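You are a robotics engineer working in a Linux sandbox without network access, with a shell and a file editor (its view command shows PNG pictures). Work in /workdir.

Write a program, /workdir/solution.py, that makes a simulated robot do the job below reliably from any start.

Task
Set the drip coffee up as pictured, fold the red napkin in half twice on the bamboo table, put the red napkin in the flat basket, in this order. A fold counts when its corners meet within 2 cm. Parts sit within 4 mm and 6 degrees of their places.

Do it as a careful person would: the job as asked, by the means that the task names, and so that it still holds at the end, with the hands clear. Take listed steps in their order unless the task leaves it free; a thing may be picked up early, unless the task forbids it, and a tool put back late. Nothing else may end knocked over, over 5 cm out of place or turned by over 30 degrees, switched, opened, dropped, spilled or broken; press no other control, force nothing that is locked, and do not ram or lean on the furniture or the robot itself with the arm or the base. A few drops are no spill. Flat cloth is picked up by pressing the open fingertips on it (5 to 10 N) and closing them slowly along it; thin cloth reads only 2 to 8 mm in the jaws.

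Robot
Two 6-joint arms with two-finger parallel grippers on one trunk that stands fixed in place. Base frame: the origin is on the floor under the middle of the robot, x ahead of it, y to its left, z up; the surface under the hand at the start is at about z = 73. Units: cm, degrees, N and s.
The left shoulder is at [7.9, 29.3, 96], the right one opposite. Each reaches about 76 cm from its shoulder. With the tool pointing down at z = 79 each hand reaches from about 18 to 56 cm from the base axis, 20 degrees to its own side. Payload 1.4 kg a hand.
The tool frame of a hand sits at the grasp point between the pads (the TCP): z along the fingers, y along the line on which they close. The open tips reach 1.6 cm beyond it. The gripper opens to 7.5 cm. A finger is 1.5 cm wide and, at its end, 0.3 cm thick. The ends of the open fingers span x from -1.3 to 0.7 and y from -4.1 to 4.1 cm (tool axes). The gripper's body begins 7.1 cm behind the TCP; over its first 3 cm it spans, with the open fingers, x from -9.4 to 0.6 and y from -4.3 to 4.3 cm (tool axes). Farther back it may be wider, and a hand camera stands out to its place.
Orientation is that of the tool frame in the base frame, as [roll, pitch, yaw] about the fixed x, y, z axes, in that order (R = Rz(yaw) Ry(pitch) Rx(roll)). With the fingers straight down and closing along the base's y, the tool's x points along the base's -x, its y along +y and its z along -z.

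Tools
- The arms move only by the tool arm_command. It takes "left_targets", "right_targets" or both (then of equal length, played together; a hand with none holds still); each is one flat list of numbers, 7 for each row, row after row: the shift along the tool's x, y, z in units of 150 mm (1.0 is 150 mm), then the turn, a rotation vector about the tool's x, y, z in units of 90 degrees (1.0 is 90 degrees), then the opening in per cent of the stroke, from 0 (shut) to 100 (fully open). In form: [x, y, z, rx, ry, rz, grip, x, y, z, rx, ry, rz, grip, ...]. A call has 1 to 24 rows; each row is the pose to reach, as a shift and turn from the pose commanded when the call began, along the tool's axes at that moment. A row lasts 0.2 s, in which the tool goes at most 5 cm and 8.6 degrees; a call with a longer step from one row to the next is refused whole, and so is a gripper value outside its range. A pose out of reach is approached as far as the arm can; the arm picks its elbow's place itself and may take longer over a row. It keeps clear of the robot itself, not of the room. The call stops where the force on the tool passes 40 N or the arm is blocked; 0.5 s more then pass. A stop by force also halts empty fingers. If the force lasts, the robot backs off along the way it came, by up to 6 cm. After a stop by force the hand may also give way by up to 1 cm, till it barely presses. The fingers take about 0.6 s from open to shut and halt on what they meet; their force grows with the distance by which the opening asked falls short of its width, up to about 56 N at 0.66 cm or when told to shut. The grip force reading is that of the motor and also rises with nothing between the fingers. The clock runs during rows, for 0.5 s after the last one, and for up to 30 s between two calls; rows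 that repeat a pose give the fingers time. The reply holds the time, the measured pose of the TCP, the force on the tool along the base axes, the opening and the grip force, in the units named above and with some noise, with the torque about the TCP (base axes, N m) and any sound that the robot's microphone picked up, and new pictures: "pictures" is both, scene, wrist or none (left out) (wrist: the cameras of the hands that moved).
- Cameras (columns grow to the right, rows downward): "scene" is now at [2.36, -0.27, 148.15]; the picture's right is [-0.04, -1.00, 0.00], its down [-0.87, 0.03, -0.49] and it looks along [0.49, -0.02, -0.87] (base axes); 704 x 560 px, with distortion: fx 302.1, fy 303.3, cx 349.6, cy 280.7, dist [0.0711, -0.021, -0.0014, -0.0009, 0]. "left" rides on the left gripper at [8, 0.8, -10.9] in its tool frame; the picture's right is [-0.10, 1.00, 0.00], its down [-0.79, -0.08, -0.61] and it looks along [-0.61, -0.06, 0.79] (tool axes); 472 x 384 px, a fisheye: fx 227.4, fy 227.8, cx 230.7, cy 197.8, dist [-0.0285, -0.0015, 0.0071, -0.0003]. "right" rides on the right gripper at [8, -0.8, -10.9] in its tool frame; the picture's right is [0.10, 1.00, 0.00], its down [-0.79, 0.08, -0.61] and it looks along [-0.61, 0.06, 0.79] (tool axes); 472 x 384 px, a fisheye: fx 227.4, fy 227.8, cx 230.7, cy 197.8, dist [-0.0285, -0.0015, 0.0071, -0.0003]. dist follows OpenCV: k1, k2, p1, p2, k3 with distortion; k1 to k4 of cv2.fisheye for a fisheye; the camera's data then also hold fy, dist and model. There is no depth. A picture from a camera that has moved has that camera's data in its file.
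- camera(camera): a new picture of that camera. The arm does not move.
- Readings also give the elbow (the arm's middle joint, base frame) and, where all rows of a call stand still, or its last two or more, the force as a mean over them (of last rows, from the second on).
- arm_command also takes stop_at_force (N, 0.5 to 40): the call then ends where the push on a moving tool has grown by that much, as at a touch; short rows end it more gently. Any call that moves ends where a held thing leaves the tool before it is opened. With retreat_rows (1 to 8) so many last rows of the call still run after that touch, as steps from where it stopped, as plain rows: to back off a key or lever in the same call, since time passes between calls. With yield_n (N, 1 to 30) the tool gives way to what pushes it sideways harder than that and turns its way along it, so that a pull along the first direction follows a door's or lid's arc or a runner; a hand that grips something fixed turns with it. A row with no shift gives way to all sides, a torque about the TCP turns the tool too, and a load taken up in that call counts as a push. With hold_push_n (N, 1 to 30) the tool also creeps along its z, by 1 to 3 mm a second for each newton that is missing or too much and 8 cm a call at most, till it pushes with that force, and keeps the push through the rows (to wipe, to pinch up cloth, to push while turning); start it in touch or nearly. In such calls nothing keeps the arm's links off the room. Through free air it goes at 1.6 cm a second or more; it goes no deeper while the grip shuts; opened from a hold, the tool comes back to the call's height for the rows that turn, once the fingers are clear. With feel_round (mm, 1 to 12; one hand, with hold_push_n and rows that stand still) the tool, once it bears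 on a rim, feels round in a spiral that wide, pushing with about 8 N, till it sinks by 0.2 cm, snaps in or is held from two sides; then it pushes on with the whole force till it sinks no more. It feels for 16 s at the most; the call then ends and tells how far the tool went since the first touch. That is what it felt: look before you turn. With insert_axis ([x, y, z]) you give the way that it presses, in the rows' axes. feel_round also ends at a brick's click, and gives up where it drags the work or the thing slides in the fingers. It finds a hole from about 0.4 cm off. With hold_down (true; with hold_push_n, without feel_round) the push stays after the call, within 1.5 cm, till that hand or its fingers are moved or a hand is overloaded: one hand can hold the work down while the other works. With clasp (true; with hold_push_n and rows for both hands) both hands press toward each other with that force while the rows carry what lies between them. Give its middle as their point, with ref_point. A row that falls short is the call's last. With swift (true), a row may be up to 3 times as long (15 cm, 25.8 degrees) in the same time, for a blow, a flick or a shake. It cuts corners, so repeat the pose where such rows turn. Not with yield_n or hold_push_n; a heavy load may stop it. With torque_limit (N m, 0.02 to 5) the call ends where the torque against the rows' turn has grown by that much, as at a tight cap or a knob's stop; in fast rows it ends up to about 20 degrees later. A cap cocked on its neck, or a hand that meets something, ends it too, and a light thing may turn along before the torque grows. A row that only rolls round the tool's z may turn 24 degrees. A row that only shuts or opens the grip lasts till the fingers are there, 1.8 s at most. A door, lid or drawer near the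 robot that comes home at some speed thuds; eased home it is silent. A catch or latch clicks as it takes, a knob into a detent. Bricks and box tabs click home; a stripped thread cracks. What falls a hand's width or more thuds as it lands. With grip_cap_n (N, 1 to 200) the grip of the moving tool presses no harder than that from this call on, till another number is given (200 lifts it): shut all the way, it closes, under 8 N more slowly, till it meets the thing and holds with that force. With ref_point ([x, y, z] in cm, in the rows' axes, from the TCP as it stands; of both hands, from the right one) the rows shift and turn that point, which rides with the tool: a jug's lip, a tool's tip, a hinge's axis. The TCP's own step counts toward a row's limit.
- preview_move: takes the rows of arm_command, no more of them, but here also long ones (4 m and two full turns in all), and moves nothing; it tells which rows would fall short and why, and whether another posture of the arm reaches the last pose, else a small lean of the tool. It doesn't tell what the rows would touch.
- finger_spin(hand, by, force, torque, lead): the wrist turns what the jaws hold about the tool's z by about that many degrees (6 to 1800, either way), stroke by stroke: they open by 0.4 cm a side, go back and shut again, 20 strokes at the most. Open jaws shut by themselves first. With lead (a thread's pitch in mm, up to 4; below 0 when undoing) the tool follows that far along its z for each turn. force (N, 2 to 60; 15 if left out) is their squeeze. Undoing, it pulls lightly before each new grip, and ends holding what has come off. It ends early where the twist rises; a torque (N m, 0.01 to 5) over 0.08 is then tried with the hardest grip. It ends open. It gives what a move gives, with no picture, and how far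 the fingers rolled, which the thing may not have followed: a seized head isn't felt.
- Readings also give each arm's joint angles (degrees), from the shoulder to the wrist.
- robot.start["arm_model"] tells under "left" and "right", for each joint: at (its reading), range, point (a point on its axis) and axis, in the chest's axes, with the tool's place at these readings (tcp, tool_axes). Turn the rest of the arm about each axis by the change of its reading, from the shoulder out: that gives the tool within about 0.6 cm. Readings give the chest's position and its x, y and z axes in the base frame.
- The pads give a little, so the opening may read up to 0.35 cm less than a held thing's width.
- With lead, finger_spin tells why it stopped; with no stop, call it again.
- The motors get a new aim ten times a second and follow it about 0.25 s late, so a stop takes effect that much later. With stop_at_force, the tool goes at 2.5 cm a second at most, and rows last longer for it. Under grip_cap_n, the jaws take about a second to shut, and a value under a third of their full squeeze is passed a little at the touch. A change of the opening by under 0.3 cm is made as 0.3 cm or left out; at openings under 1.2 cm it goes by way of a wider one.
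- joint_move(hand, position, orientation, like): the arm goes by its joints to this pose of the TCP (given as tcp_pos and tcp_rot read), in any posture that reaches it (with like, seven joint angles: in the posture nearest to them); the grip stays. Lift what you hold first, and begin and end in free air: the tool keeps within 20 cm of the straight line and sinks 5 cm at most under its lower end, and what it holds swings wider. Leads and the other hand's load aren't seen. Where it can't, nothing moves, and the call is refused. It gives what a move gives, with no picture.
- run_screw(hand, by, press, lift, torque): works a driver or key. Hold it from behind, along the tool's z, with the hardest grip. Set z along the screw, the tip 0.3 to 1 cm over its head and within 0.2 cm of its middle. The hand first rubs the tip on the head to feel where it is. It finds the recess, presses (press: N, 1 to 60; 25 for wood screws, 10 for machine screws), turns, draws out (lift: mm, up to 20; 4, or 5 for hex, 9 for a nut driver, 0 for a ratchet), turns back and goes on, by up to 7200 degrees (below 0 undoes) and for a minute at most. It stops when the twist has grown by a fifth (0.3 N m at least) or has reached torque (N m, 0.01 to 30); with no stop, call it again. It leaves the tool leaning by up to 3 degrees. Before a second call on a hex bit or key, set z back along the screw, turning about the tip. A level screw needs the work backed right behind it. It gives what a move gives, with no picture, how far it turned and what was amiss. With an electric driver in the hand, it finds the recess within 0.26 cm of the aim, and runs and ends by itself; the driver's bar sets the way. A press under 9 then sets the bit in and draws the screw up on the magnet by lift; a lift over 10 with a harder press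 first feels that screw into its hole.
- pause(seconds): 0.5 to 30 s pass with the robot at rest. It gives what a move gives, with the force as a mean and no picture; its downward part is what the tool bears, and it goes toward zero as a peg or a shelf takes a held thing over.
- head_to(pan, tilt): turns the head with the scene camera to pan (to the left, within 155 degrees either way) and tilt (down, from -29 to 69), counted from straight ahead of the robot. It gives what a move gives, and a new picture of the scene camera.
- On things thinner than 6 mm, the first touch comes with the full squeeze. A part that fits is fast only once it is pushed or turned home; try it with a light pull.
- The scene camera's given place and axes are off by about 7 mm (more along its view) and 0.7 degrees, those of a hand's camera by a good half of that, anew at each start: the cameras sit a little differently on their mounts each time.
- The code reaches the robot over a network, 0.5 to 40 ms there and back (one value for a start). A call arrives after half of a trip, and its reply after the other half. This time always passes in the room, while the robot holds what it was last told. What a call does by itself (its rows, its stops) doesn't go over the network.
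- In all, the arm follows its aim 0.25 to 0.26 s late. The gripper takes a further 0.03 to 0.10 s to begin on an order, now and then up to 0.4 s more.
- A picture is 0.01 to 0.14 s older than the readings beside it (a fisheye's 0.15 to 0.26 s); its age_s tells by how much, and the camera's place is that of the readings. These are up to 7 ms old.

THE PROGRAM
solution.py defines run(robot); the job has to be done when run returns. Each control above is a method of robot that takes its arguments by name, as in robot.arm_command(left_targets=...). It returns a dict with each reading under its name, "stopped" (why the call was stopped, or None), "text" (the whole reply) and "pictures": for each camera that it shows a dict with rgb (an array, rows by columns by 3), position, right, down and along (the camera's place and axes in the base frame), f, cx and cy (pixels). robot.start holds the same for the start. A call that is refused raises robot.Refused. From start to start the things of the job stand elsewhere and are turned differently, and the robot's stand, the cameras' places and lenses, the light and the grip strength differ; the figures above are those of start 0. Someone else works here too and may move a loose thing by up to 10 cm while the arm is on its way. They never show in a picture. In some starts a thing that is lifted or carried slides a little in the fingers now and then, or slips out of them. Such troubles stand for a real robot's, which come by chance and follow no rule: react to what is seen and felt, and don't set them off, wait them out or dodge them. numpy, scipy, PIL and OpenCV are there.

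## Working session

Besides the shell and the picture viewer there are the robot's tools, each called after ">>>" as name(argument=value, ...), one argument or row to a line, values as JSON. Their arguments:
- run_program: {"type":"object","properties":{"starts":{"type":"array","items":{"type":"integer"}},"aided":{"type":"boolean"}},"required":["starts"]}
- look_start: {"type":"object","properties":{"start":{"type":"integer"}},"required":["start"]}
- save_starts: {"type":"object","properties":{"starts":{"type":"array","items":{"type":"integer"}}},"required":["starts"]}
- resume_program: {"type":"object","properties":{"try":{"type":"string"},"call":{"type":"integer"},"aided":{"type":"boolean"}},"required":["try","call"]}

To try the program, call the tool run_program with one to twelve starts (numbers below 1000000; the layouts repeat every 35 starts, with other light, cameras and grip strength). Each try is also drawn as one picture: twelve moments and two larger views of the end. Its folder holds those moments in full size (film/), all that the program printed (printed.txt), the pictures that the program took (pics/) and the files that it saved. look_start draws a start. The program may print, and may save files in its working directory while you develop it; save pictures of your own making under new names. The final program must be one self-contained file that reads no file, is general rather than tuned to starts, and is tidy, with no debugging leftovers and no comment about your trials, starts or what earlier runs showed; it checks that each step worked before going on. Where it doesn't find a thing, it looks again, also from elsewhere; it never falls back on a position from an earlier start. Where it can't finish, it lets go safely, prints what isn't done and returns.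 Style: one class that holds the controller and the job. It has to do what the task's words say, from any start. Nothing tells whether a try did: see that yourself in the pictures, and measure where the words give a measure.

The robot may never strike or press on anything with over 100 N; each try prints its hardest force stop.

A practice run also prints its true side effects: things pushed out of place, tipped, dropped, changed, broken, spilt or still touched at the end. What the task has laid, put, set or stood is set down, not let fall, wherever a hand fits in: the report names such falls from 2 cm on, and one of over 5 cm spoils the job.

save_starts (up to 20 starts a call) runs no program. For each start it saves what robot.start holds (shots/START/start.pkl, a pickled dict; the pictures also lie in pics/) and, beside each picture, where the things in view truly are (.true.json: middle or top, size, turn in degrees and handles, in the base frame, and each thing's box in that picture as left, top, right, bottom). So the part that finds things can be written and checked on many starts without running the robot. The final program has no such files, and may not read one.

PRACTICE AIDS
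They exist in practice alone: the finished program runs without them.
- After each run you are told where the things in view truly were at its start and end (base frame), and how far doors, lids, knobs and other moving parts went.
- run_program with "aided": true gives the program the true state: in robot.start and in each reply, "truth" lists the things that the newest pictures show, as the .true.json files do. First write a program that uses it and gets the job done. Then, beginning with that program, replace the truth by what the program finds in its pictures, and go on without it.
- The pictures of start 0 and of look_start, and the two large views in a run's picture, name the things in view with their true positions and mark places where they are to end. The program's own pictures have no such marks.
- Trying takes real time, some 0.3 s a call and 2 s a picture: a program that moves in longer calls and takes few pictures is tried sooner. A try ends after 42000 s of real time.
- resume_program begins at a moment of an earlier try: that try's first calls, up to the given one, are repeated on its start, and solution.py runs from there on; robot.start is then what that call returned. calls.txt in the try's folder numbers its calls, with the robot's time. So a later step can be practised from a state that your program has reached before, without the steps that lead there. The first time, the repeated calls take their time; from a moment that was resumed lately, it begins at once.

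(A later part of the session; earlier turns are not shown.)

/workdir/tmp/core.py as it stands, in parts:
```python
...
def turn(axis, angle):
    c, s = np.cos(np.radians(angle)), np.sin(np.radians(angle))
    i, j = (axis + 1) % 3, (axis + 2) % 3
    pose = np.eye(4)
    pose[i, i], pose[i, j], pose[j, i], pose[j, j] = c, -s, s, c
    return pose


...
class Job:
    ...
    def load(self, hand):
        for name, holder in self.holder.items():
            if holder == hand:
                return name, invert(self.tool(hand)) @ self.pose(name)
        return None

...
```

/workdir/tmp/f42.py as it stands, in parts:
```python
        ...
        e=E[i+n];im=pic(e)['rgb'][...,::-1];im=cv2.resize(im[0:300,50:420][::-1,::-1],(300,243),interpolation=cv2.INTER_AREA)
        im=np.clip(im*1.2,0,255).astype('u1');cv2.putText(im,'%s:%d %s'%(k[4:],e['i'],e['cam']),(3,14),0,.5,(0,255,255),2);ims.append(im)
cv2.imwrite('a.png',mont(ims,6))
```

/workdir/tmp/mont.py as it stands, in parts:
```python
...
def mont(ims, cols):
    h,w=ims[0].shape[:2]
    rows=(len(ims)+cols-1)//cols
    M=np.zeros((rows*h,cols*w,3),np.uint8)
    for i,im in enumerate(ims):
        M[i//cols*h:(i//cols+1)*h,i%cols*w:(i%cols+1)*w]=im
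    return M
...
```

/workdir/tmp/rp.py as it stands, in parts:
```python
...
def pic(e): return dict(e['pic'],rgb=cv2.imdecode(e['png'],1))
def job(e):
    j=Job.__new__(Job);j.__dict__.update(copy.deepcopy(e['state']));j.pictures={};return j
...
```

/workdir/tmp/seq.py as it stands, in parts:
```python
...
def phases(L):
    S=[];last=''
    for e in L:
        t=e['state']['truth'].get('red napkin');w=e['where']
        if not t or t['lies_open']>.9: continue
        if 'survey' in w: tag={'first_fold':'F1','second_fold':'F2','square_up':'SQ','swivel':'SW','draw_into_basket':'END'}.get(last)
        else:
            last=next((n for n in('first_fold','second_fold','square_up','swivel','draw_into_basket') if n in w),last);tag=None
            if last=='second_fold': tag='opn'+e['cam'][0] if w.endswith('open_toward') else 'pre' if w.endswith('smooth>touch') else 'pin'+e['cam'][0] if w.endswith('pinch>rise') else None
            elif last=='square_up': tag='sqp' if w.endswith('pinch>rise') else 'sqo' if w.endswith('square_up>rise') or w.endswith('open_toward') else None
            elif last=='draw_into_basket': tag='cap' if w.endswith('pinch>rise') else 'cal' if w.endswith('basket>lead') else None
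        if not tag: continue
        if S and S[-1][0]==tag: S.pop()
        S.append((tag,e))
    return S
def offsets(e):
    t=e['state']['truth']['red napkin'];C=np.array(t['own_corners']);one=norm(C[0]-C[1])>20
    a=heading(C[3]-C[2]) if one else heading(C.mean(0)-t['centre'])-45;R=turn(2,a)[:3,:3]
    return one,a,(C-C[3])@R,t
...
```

```bash
cd /workdir/tmp; python3 f43.py 048 049 | cut -c1-150
```

```text
left
048 1051  -17.0 10.6 29.3 | -12.1 6.7 18.7 |  -7.1 3.4 16.7 |  -3.8 1.9 16.0 |      None      |  -2.3 7.6 15.5 | F1 -1.7 z 0.1 F2 -1.3
048 1053       None      | -11.6 6.6 17.7 |  -7.2 3.4 16.6 |  -3.8 2.1 15.6 |      None      |  -2.1 7.4 15.1 | F1 -1.2 z 0.1 F2 -0.1
048 1058  -16.1 10.8 21.2 | -12.0 6.9 17.4 |  -6.9 3.0 16.2 |  -3.7 1.7 15.2 |      None      |  -2.5 7.8 14.9 | F1 -1.4 z 0.1
048 1060  -16.0 10.4 24.7 | -12.0 6.6 17.5 |  -7.1 3.3 16.1 |  -4.0 1.5 15.4 |      None      |  -2.6 7.7 15.1 | F1 -0.6 z 0.2 F2  0.3
048 1061  -14.9 10.2 29.2 | -11.3 6.6 17.7 |  -6.7 3.5 16.4 |  -3.8 1.7 15.7 |  -2.5 1.9 15.6 |      None      | F1 -0.7 z 0.0 F2 -3.3
048 1063  -17.5 10.7 25.1 | -11.8 6.7 19.0 |  -6.7 3.0 17.2 |  -3.7 2.1 16.2 |      None      |  -2.3 7.6 15.5 | F1 -1.2 z 0.1 F2 -0.1
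048 1070  -15.1 10.6 31.2 | -12.2 6.7 18.1 |  -7.2 2.9 16.2 |  -4.6 1.8 18.5 |      None      |  -2.9 7.4 16.9 | F1 -1.3 z 0.1 F2 -0.7
048 1076  -16.2 10.3 30.2 | -11.8 6.5 18.8 |  -7.0 3.4 16.5 |  -3.9 1.9 15.3 |      None      |  -2.6 7.5 15.4 | F1 -2.2 z 0.1 F2 -0.5
048 1078  -17.0 10.8 24.5 | -12.0 6.9 18.4 |  -6.8 2.9 16.5 |  -3.8 2.3 15.5 |      None      |  -2.4 7.1 15.0 | F1 -0.8 z 0.1 F2  0.1
048 1083  -15.5 10.7 25.0 | -12.1 6.7 18.7 |  -6.9 3.3 16.4 |  -4.0 2.3 15.4 |      None      |  -2.4 7.2 15.1 | F1 -1.8 z 0.2 F2 -0.3
048 t846  -17.4 10.6 29.3 | -11.6 6.5 19.2 |  -6.3 3.4 18.3 |  -3.7 1.7 17.8 |      None      |  -1.5 7.2 15.8 | F1 -1.5 z 0.9 F2 -0.4
048 t864       None      | -12.5 6.5 29.2 |  -6.9 3.4 16.9 |  -3.9 2.0 17.5 |      None      |  -1.8 7.4 14.6 | F1  0.3 z 0.3 F2  1.4
049 1085  -16.4 10.7 21.4 | -12.0 6.9 18.5 |  -6.8 2.8 16.7 |  -3.5 1.8 15.5 |      None      |  -2.4 7.6 15.1 | F1 -1.5 z 0.1 F2  0.4
049 1087  -16.5 10.5 29.9 | -11.7 6.5 17.0 |  -6.9 3.3 15.1 |  -3.6 1.7 15.5 |      None      |  -2.1 7.2 14.9 | F1 -0.9 z 0.0 F2  1.1
049 1090       None      | -11.1 6.9 16.2 |  -7.1 3.1 18.0 |  -4.0 2.2 17.9 |  -3.2 1.5 17.1 |  -2.2 7.5 15.4 | F1 -0.8 z 0.2 F2  0.2
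049 1092  -16.8 10.8 25.4 | -12.0 6.7 18.3 |  -7.0 3.4 16.4 |  -3.8 1.7 15.8 |      None      |  -2.3 7.9 15.1 | F1 -1.3 z 0.1 F2 -0.2
049 1094       None      | -11.6 6.4 42.1 |  -7.8 3.2 19.7 |  -4.1 1.7 16.2 |  -2.4 1.5 14.7 |  -2.2 7.6 14.6 | F1 -0.4 z 0.3 F2  1.4
049 1097       None      | -10.9 6.8 17.4 |  -6.9 3.5 16.6 |  -4.0 2.2 15.7 |      None      |  -2.4 7.5 15.0 | F1 -1.8 z 0.2 F2 -0.3
049 1101       None      | -11.4 6.7 17.8 |  -7.0 3.4 17.2 |  -3.8 2.1 16.8 |  -3.2 1.4 17.1 |  -1.5 7.6 14.9 | F1 -0.7 z 0.7 F2  0.6
049 1105  -15.4 10.7 21.2 | -12.2 6.8 18.1 |  -6.8 2.9 16.3 |  -3.9 1.6 15.8 |  -3.0 1.9 15.7 |  -2.5 7.6 15.0 | F1 -1.3 z 0.1 F2 -0.6
049 1108       None      | -11.8 6.3 18.4 |  -7.0 3.4 16.9 |  -4.0 2.2 16.1 |      None      |  -2.1 7.4 15.6 | F1 -1.3 z 0.1 F2 -0.3
049 1113  -14.8 10.9 24.4 | -11.9 6.9 18.5 |  -6.8 3.2 17.2 |  -3.8 1.6 16.4 |      None      |  -2.3 7.6 15.8 | F1 -2.0 z 0.3 F2 -1.1
049 1116       None      | -13.1 6.4 22.3 |  -7.0 3.5 18.4 |  -3.9 1.7 17.4 |      None      |  -0.4 8.1 15.1 | F1 -0.4 z 0.8 F2  2.2
049 1118  -16.7 10.8 30.1 | -11.8 6.9 17.7 |  -6.7 3.4 16.1 |  -3.8 2.3 14.9 |      None      |  -2.4 7.5 15.0 | F1 -0.9 z 0.2 F2  0.1
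right
048 1051  -18.6 11.1 17.0 | -11.4 6.6 18.4 |  -6.1 3.4 17.3 |  -2.9 2.2 16.0 |  -2.0 2.2 15.7 |  -2.1 7.5 15.4 | F1 -0.8 F2 -1.3
048 1053  -17.3 11.1 17.0 | -11.5 6.6 17.4 |  -6.2 3.3 17.0 |  -3.0 2.3 15.4 |  -2.2 2.2 15.4 |  -2.5 7.5 15.3 | F1 -1.1 F2 -0.9
048 1058  -15.6 11.0 16.7 | -11.4 6.7 17.9 |  -6.1 3.4 16.7 |  -2.8 2.2 15.4 |  -2.0 2.2 15.4 |  -2.2 7.4 15.2 | F1 -0.6
048 1060  -16.4 10.8 17.2 | -11.2 6.7 17.8 |  -6.1 3.4 16.4 |  -3.1 2.3 15.3 |  -2.1 2.3 15.4 |  -2.7 7.4 15.2 | F1 -0.6 F2 -0.2
048 1061  -17.1 10.9 17.4 | -11.1 6.8 18.1 |  -5.9 3.5 16.2 |  -2.9 2.3 14.9 |  -2.0 1.9 15.0 |  -2.3 7.1 14.5 | F1  0.6 F2 -0.1
048 1063  -17.5 10.8 17.0 | -11.4 6.7 18.1 |  -6.3 3.6 16.5 |  -3.0 2.0 15.7 |  -1.9 2.6 15.8 |  -2.4 7.8 15.1 | F1 -0.2 F2 -1.0
048 1070  -17.9 11.1 17.9 | -11.0 6.6 18.1 |  -6.2 3.4 16.9 |  -3.2 2.3 15.1 |  -2.0 2.7 16.3 |  -2.5 7.9 15.8 | F1 -3.1 F2 -3.0
048 1076  -17.6 11.0 17.3 | -11.6 6.6 18.3 |  -6.1 3.4 17.0 |  -2.9 2.3 15.8 |  -1.9 2.3 15.7 |  -1.9 7.4 15.4 | F1 -0.6 F2 -0.5
048 1078  -17.7 10.4 17.5 | -11.3 6.9 18.0 |  -6.2 3.5 16.2 |  -3.2 2.4 15.1 |  -2.3 2.2 15.4 |  -3.0 7.6 15.2 | F1 -0.7 F2 -0.6
048 1083  -17.0 10.8 17.2 | -11.1 6.6 18.0 |  -6.0 3.3 16.6 |  -3.0 2.2 15.4 |  -2.1 2.2 15.4 |  -2.5 7.6 15.2 | F1 -0.6 F2 -0.6
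048 t846  -17.9 10.7 17.5 | -11.4 6.7 18.0 |  -6.0 3.4 15.8 |  -3.0 2.2 15.2 |  -2.1 2.1 15.3 |  -2.2 7.5 14.9 | F1  0.4 F2  0.3
048 t864  -14.6 11.2 14.4 | -11.2 7.0 16.3 |  -6.0 3.6 14.8 |  -3.2 2.4 13.9 |  -2.4 2.2 15.5 |  -2.6 7.6 15.0 | F1 -1.1 F2 -1.2
049 1085  -16.7 10.9 17.2 | -10.9 6.7 18.1 |  -5.7 3.3 16.6 |  -2.7 2.0 15.1 |  -1.8 2.1 15.4 |  -2.5 7.5 14.9 | F1 -0.3 F2  6.9
049 1087  -15.1 10.7 16.9 | -11.0 6.6 17.4 |  -5.7 3.6 15.4 |  -2.7 2.4 14.2 |  -1.9 2.0 15.2 |  -2.1 7.2 14.5 | F1  0.4 F2  1.1
049 1090  -16.5 10.7 17.0 | -10.9 6.8 16.8 |  -5.8 3.5 15.7 |  -2.6 2.3 15.4 |  -2.0 1.9 15.5 |  -2.4 7.4 15.3 | F1 -1.2 F2 -1.1
049 1092  -17.6 10.6 18.1 | -11.0 6.5 18.1 |  -5.6 3.4 16.4 |  -2.5 2.1 15.1 |  -1.6 2.2 15.7 |  -1.8 7.5 15.4 | F1 -0.3 F2 -0.2
049 1094  -15.3 11.1 16.6 | -10.9 6.7 17.7 |  -5.7 3.6 16.2 |  -2.7 2.2 15.4 |  -1.8 2.1 15.9 |  -2.0 7.8 15.4 | F1 -1.1 F2 -2.1
049 1097  -17.8 11.2 16.9 | -10.7 6.7 16.5 |  -5.7 3.3 17.2 |  -2.6 2.3 15.8 |  -1.9 1.9 16.0 |  -2.3 7.2 15.5 | F1 -0.4 F2 -1.1
049 1101  -16.6 10.8 17.0 | -10.9 6.8 15.5 |  -5.4 3.4 15.6 |  -2.4 2.2 15.7 |  -1.6 2.2 15.9 |  -1.9 7.6 14.8 | F1  0.4 F2  0.6
049 1105  -16.7 11.1 16.7 | -10.9 6.7 17.9 |  -5.5 3.4 16.1 |  -2.6 2.3 14.9 |  -1.6 2.3 15.3 |  -2.2 7.4 15.1 | F1 -0.3 F2  0.4
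049 1108  -17.3 11.3 17.6 | -10.6 7.0 15.7 |  -5.7 3.4 16.3 |  -2.2 2.2 16.4 |  -1.6 1.9 16.6 |  -1.6 7.1 15.4 | F1  0.6 F2  1.1
049 1113  -16.4 10.5 17.1 | -10.9 6.6 17.2 |  -5.6 3.5 15.6 |  -2.5 2.2 14.2 |  -1.4 2.3 15.3 |  -2.1 7.7 14.9 | F1  0.1 F2  7.3
049 1116  -15.0 11.2 16.7 | -10.9 6.6 17.8 |  -5.7 3.7 15.5 |  -2.8 2.3 15.3 |  -1.7 2.2 15.2 |  -1.9 7.7 14.4 | F1  0.9 F2 -0.9
049 1118  -16.6 10.9 16.9 | -10.8 6.4 17.0 |  -5.6 3.4 16.4 |  -2.6 2.3 15.0 |  -1.7 2.2 15.5 |  -2.0 7.6 15.0 | F1 -0.0 F2  0.7
```

```bash
cd /workdir/tmp; cat > f45.py <<'E'
# f45.py hand run_start...: fold-1 wrist pictures round the release
from seq import *
ims=[];hand=sys.argv[1]
for k in sys.argv[2:]:
    L=load(k.replace('_','_start'));E=[e for e in L if 'first_fold' in e['where'] and e['cam']==hand];i=max(n for n,e in enumerate(E) if e['where'].endswith('open_toward'))
    for e in [E[i-3],E[i-2],E[i-1],E[i],E[i+1]]:
        im=pic(e)['rgb'][...,::-1].copy();im=cv2.resize(im,(378,307));cv2.putText(im,'%s:%d %s'%(k[4:],e['i'],e['where'][-14:]),(3,14),0,.5,(0,255,255),2);ims.append(im)
cv2.imwrite('a.png',mont(ims,5))
E
python3 f45.py left 049_1116 049_1094 049_1101 049_1105
```

```text
(no output)
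```

View /workdir/tmp/a.png

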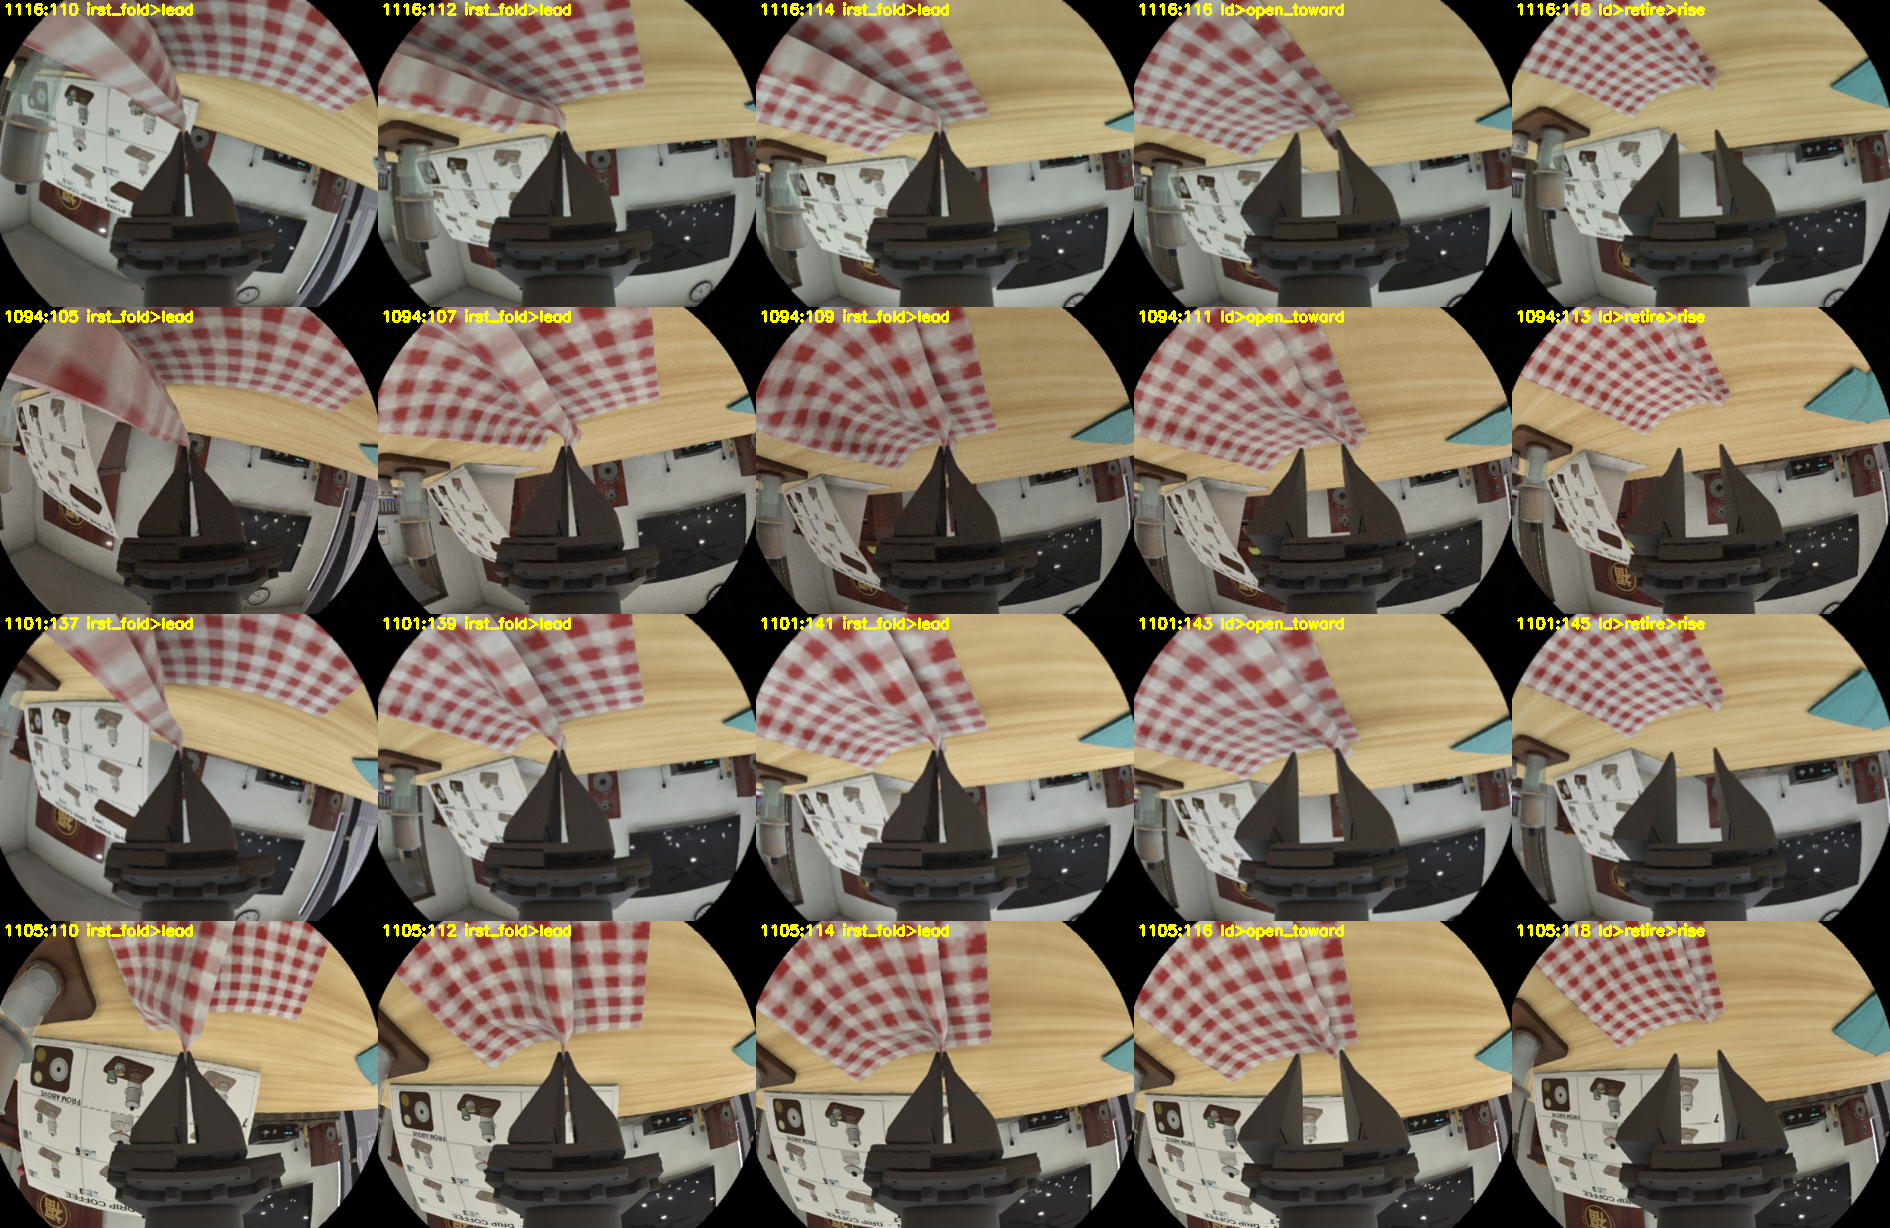

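```bash
cd /workdir/tmp; cat > f46.py <<'E'
# f46.py RUN..: fold-1 tilts at pinch and release vs outcome
from seq import *
rows=[]
for run in sys.argv[1:]:
  for d in sorted(glob.glob('/workdir/runs/'+run+'_*')):
    L=load(d.split('/')[-1]);P=phases(L);F1=[e for t,e in P if t=='F1'];F=[e for t,e in P if t in('F2','pre') and not offsets(e)[0]]
    if not F1: continue
    _,a,C1,_=offsets(F1[0]);R=turn(2,a)[:3,:3]
    E=[e for e in L if 'first_fold' in e['where'] and e['cam']=='left'];i=max(n for n,e in enumerate(E) if e['where'].endswith('open_toward'))
    p=max(n for n,e in enumerate(E) if e['where'].endswith('pressed'))
    tp,tr=E[p]['state']['tilts'],E[i]['state']['tilts'];j=job(E[i]);k=int(d.split('start')[1]);C=np.array(E[i]['state']['truth']['red napkin']['own_corners'])
    f=lambda v:'%4.0f%4.0f'%tuple(v[:2]);g=lambda v:'%4.1f,%4.1f'%tuple(v[:2])
    s='%s %4d L%2d e%2.0f a%3.0f c3 %2.0f,%2.0f | L pin%s rel%s | R pin%s rel%s | 0-3 %s 1-2 %s'%(run,k,k%35,j.edge,a,*C[3,:2],f(tp['left']),f(tr['left']),f(tp['right']),f(tr['right']),g(C1[0]),g(C1[1]-C1[2]))
    if F: Cf=offsets(F[-1])[2];s+=' | c0 %s c1 %s c2 %s'%(g(Cf[0]),g(Cf[1]),g(Cf[2]))
    rows.append((tr['left'][0]-tp['left'][0],s))
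for _,s in sorted(rows): print(s)
E
python3 f46.py 046 047 048 049
```

```text
047 1039 L24 e36 a 11 c3 68,13 | L pin   0  21 rel -25  42 | R pin   0  21 rel  12  32 | 0-3  0.4,-1.0 1-2  0.6,-0.2 | c0 -0.1, 0.4 c1  1.4,-0.8 c2 -0.4, 0.4
049 1116 L31 e35 a 12 c3 69,15 | L pin   0  21 rel -24  41 | R pin   0  21 rel  14  32 | 0-3  0.4,-0.4 1-2  0.9, 0.9 | c0 -0.2, 2.2 c1  2.1, 1.3 c2 -0.9, 2.2
047 1020 L 5 e36 a 13 c3 69,17 | L pin   0  21 rel -24  42 | R pin   0  21 rel  15  34 | 0-3  0.6,-1.5 1-2  0.9,-0.3 | c0  0.4,-0.2 c1  0.0,-0.7 c2 -1.1,-0.8
046  985 L 5 e34 a 12 c3 68,16 | L pin   0  21 rel -21  39 | R pin   0  21 rel  10  35 | 0-3  0.3,-0.1 1-2  0.5, 0.2 | c0 -0.0, 1.5 c1  1.2, 0.9 c2 -1.6,-0.2
047 1031 L16 e36 a  8 c3 70,15 | L pin   0  21 rel -21  39 | R pin   0  21 rel  12  32 | 0-3 -0.3,-0.8 1-2  0.0, 0.1 | c0 -0.2, 1.2 c1  1.2,-0.8 c2  0.3,-0.4
049 1094 L 9 e35 a 14 c3 69,14 | L pin   0  24 rel -21  36 | R pin   0  24 rel  10  34 | 0-3 -0.7,-0.4 1-2 -0.4,-1.1 | c0 -0.9, 1.4 c1  0.6,-0.1 c2 -1.1, 2.0
046  997 L17 e36 a 11 c3 69,17 | L pin   0  21 rel -21  38 | R pin   0  21 rel  12  33 | 0-3  0.1,-0.6 1-2  0.4,-0.5 | c0  0.0, 0.5 c1  2.9,-0.9 c2  2.4,-1.1
049 1090 L 5 e36 a 11 c3 70,17 | L pin   0  21 rel -21  40 | R pin   0  21 rel  13  37 | 0-3 -0.1,-0.8 1-2  0.2,-1.2 | c0 -0.0, 0.2 c1  0.4,-0.2 c2 -0.1, 0.9
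049 1101 L16 e34 a  8 c3 69,14 | L pin   0  21 rel -21  39 | R pin   0  21 rel  11  36 | 0-3  0.4,-0.7 1-2  1.1, 0.4 | c0  0.5, 0.6 c1  0.8,-0.0 c2 -0.1,-0.7
047 1042 L27 e35 a  9 c3 69,14 | L pin   0  21 rel -20  40 | R pin   0  21 rel   7  35 | 0-3 -0.1, 0.0 1-2  0.1,-0.2
046 1004 L24 e35 a 11 c3 67,15 | L pin   0  21 rel -20  39 | R pin   0  21 rel   9  32 | 0-3  0.6,-0.9 1-2  1.1, 0.9 | c0  0.6, 1.3 c1  1.2, 1.1 c2 -11.3,-7.6
046  989 L 9 e34 a 13 c3 69,15 | L pin  -0  24 rel -20  37 | R pin   0  24 rel   8  32 | 0-3  0.1,-0.3 1-2  0.4,-0.2 | c0  0.2, 0.5 c1  0.3, 1.0 c2 -0.8, 1.6
047 1024 L 9 e36 a  9 c3 69,15 | L pin   0  21 rel -19  37 | R pin   0  21 rel   9  32 | 0-3 -0.6,-0.6 1-2 -0.3,-0.8 | c0 -0.5, 1.5 c1  0.6, 0.5 c2 -0.7, 1.1
048  864 L24 e34 a  8 c3 66,14 | L pin   0  21 rel -18  34 | R pin   0  21 rel   6  31 | 0-3 -0.7, 0.3 1-2 -0.4,-1.1 | c0 -0.4, 1.4 c1  1.2,-0.7 c2 -0.0, 0.4
046  996 L16 e34 a 10 c3 68,17 | L pin   0  21 rel -17  36 | R pin   0  21 rel   7  34 | 0-3  0.8,-1.6 1-2  1.5, 0.4 | c0  0.2, 1.1 c1  0.3, 1.0 c2 -9.7,-3.3
047 1032 L17 e33 a  9 c3 68,16 | L pin   0  21 rel -16  34 | R pin   0  21 rel   0  29 | 0-3 -0.3, 0.1 1-2 -0.0,-0.8 | c0 -0.5, 1.2 c1  0.4,-1.4 c2 -0.6,-0.3
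048  846 L 6 e25 a 10 c3 58,15 | L pin   2  15 rel -13  25 | R pin  -0  14 rel   7  13 | 0-3  0.9,-1.5 1-2  1.4, 0.4 | c0  1.0,-0.4 c1 -1.1, 0.6 c2 -2.0, 0.3
049 1105 L20 e25 a  8 c3 60,23 | L pin  -0  22 rel -14  26 | R pin  -0  22 rel  13  19 | 0-3  0.2,-1.3 1-2  1.6,-0.3 | c0  0.7,-0.6 c1  0.3, 0.4 c2  0.7, 0.0
047 1022 L 7 e20 a  9 c3 57,12 | L pin  -0  11 rel -14  16 | R pin  -4  11 rel   1   0 | 0-3 -0.2, 0.1 1-2 -0.1,-0.5
048 1051 L 1 e31 a  8 c3 66,17 | L pin  -0  21 rel -12  31 | R pin   0  21 rel   5  29 | 0-3  0.4,-1.7 1-2  1.2,-0.8 | c0  0.7,-1.3 c1  0.6,-1.0 c2  0.7, 0.3
049 1097 L12 e30 a 10 c3 64,18 | L pin   0  21 rel -12  28 | R pin   0  21 rel   7  27 | 0-3  0.6,-1.8 1-2  0.9,-0.4 | c0  1.0,-0.3 c1  1.4,-0.5 c2  1.2, 0.6
046  982 L 2 e30 a 23 c3 60,24 | L pin   0  24 rel -11  15 | R pin   0  25 rel   3  17 | 0-3 -0.8,-2.5 1-2  0.0, 1.8 | c0 -0.8,-1.6 c1  2.4,-1.8 c2  1.9,-4.3
046 1001 L21 e31 a  9 c3 64,18 | L pin   0  21 rel -11  28 | R pin  -0  21 rel   1  25 | 0-3  0.5,-0.7 1-2  0.9, 0.1 | c0  0.6, 0.2 c1  0.1, 0.5 c2 -0.9,-0.0
046  981 L 1 e30 a  7 c3 64,18 | L pin  -0  21 rel -11  28 | R pin  -1  21 rel   5  25 | 0-3  0.6,-0.8 1-2  1.0, 0.1 | c0  0.3, 1.4 c1  3.7, 0.6 c2  3.6,-0.1
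047 1016 L 1 e31 a  6 c3 64,17 | L pin  -0  21 rel -11  28 | R pin   0  21 rel   4  22 | 0-3 -0.6, 0.2 1-2 -0.1,-0.9 | c0 -0.3, 1.4 c1 -0.3,-1.1 c2 -0.1, 0.4
046  987 L 7 e21 a  9 c3 56,12 | L pin   0  12 rel -10  20 | R pin -10   8 rel   5   9 | 0-3  0.4,-0.8 1-2  0.8,-0.3 | c0  0.4, 0.4 c1  1.9, 0.1 c2  1.5, 0.8
048 1083 L33 e26 a  7 c3 61,14 | L pin  -0  15 rel -10  23 | R pin  -0  15 rel  11  20 | 0-3  0.5,-1.8 1-2  0.7,-0.6 | c0  0.3,-0.3 c1 -0.4, 0.3 c2 -0.8, 0.9
048 1061 L11 e27 a  3 c3 59,21 | L pin   0  24 rel  -9  30 | R pin   0  24 rel  15  23 | 0-3  3.4,-0.7 1-2  2.7, 0.6 | c0  2.1,-3.3 c1 -0.2, 1.2 c2 -2.1, 1.3
049 1113 L28 e31 a  7 c3 65,26 | L pin  -0  21 rel -10  32 | R pin  -3  25 rel  24  33 | 0-3  0.8,-2.0 1-2  2.1, 0.1 | c0  1.0,-1.1 c1 -0.5,-0.0 c2 -11.7,-7.3
048 1078 L28 e30 a  9 c3 64,29 | L pin   0  21 rel  -9  31 | R pin  -0  23 rel  24  34 | 0-3  0.4,-0.8 1-2  0.6,-0.7 | c0  0.2, 0.1 c1 -0.1, 0.4 c2 -0.7, 1.1
048 1063 L13 e29 a 11 c3 62,29 | L pin   0  21 rel  -9  30 | R pin   0  21 rel  22  32 | 0-3  0.6,-1.2 1-2  1.0,-0.2 | c0  0.6,-0.1 c1  0.3, 0.1 c2 -0.7, 1.0
047 1040 L25 e33 a  9 c3 68,21 | L pin   0  21 rel  -8  33 | R pin   0  21 rel   4  33 | 0-3  0.5,-1.4 1-2  0.7,-0.7 | c0  0.4,-0.3 c1  0.1,-0.6 c2 -1.1, 0.5
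046  986 L 6 e25 a 11 c3 57,15 | L pin  -1  14 rel  -9  24 | R pin   0  14 rel   8  13 | 0-3  1.1,-1.1 1-2  1.4, 0.6 | c0  0.5, 0.8 c1  0.3, 0.8 c2 -0.8, 0.6
048 1053 L 3 e30 a 13 c3 64,18 | L pin   0  21 rel  -8  26 | R pin   0  21 rel   7  24 | 0-3  0.3,-1.2 1-2  0.6,-1.1 | c0  0.3,-0.1 c1 -1.1, 0.3 c2 -1.5, 1.1
049 1085 L 0 e25 a  9 c3 60,26 | L pin   0  21 rel  -8  26 | R pin   0  21 rel  28  23 | 0-3  0.6,-1.5 1-2  1.0,-0.3 | c0  0.3, 0.4 c1 -2.0, 0.2 c2 -13.6,-6.7
048 1060 L10 e30 a 10 c3 64,26 | L pin   0  21 rel  -7  28 | R pin   0  21 rel  15  25 | 0-3  0.3,-0.6 1-2  0.4,-0.6 | c0  0.1, 0.3 c1  0.2, 0.2 c2  0.1, 0.4
046  992 L12 e29 a 10 c3 62,18 | L pin  -0  19 rel  -7  26 | R pin  -0  19 rel   5  24 | 0-3  1.0,-1.2 1-2  1.4, 0.5 | c0 -0.6, 3.3 c1 -1.3, 3.0 c2 -3.1, 2.2
049 1118 L33 e25 a  8 c3 60,13 | L pin  -0  14 rel  -6  22 | R pin  -0  14 rel   5  15 | 0-3  0.5,-0.9 1-2  0.8,-0.0 | c0  0.5, 0.1 c1  2.7,-0.5 c2  2.3,-1.2
046 1003 L23 e30 a  7 c3 63,16 | L pin  -2  20 rel  -8  27 | R pin   0  21 rel   4  19 | 0-3  0.8,-0.6 1-2  1.0, 0.3 | c0  0.3, 1.3 c1 -0.0, 1.5 c2 -0.4, 0.4
047 1021 L 6 e26 a  8 c3 58,16 | L pin  -0  15 rel  -6  20 | R pin  -0  15 rel   4  12 | 0-3 -0.0,-0.2 1-2  0.2,-0.3 | c0 -0.0, 1.1 c1  0.3,-0.5 c2 -2.4, 0.4
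049 1087 L 2 e30 a 14 c3 61,26 | L pin   0  24 rel  -5  26 | R pin   0  24 rel  13  24 | 0-3  0.4,-0.9 1-2  0.6, 0.4 | c0  0.2, 1.1 c1  0.9, 1.7 c2  1.0, 0.6
049 1092 L 7 e19 a 11 c3 56,13 | L pin  -0  11 rel  -5  20 | R pin  -0  11 rel   2   6 | 0-3  0.7,-1.3 1-2  0.9,-0.3 | c0  0.8,-0.2 c1  2.5,-1.6 c2  2.2,-1.4
049 1108 L23 e31 a 11 c3 65,18 | L pin  -7  22 rel -11  29 | R pin   0  24 rel  -2  30 | 0-3  0.7,-1.3 1-2  1.5, 0.6 | c0  1.0,-0.3 c1  1.6,-0.2 c2  1.0,-1.3
047 1038 L23 e30 a  8 c3 63,15 | L pin  -2  19 rel  -5  23 | R pin  -3  21 rel   2  16 | 0-3 -0.7, 0.5 1-2 -0.4,-0.6 | c0 -1.1, 3.1 c1 -0.8, 2.5 c2 -3.0, 2.4
048 1070 L20 e26 a  7 c3 61,23 | L pin   0  22 rel  -3  24 | R pin   0  22 rel   0  23 | 0-3 -0.7,-1.3 1-2 -1.0,-3.1 | c0 -0.6,-0.7 c1  2.3,-1.8 c2  0.2, 1.2
048 1076 L26 e25 a  6 c3 60,14 | L pin  -0  17 rel  -3  21 | R pin  -0  17 rel   2  21 | 0-3  0.8,-2.2 1-2  1.3,-0.6 | c0  0.8,-0.5 c1  2.3,-0.9 c2  1.5,-0.5
048 1058 L 8 e20 a 10 c3 55,22 | L pin  -0  11 rel   0  15 | R pin   0  11 rel   1   6 | 0-3  0.4,-1.4 1-2  0.9,-0.6
```

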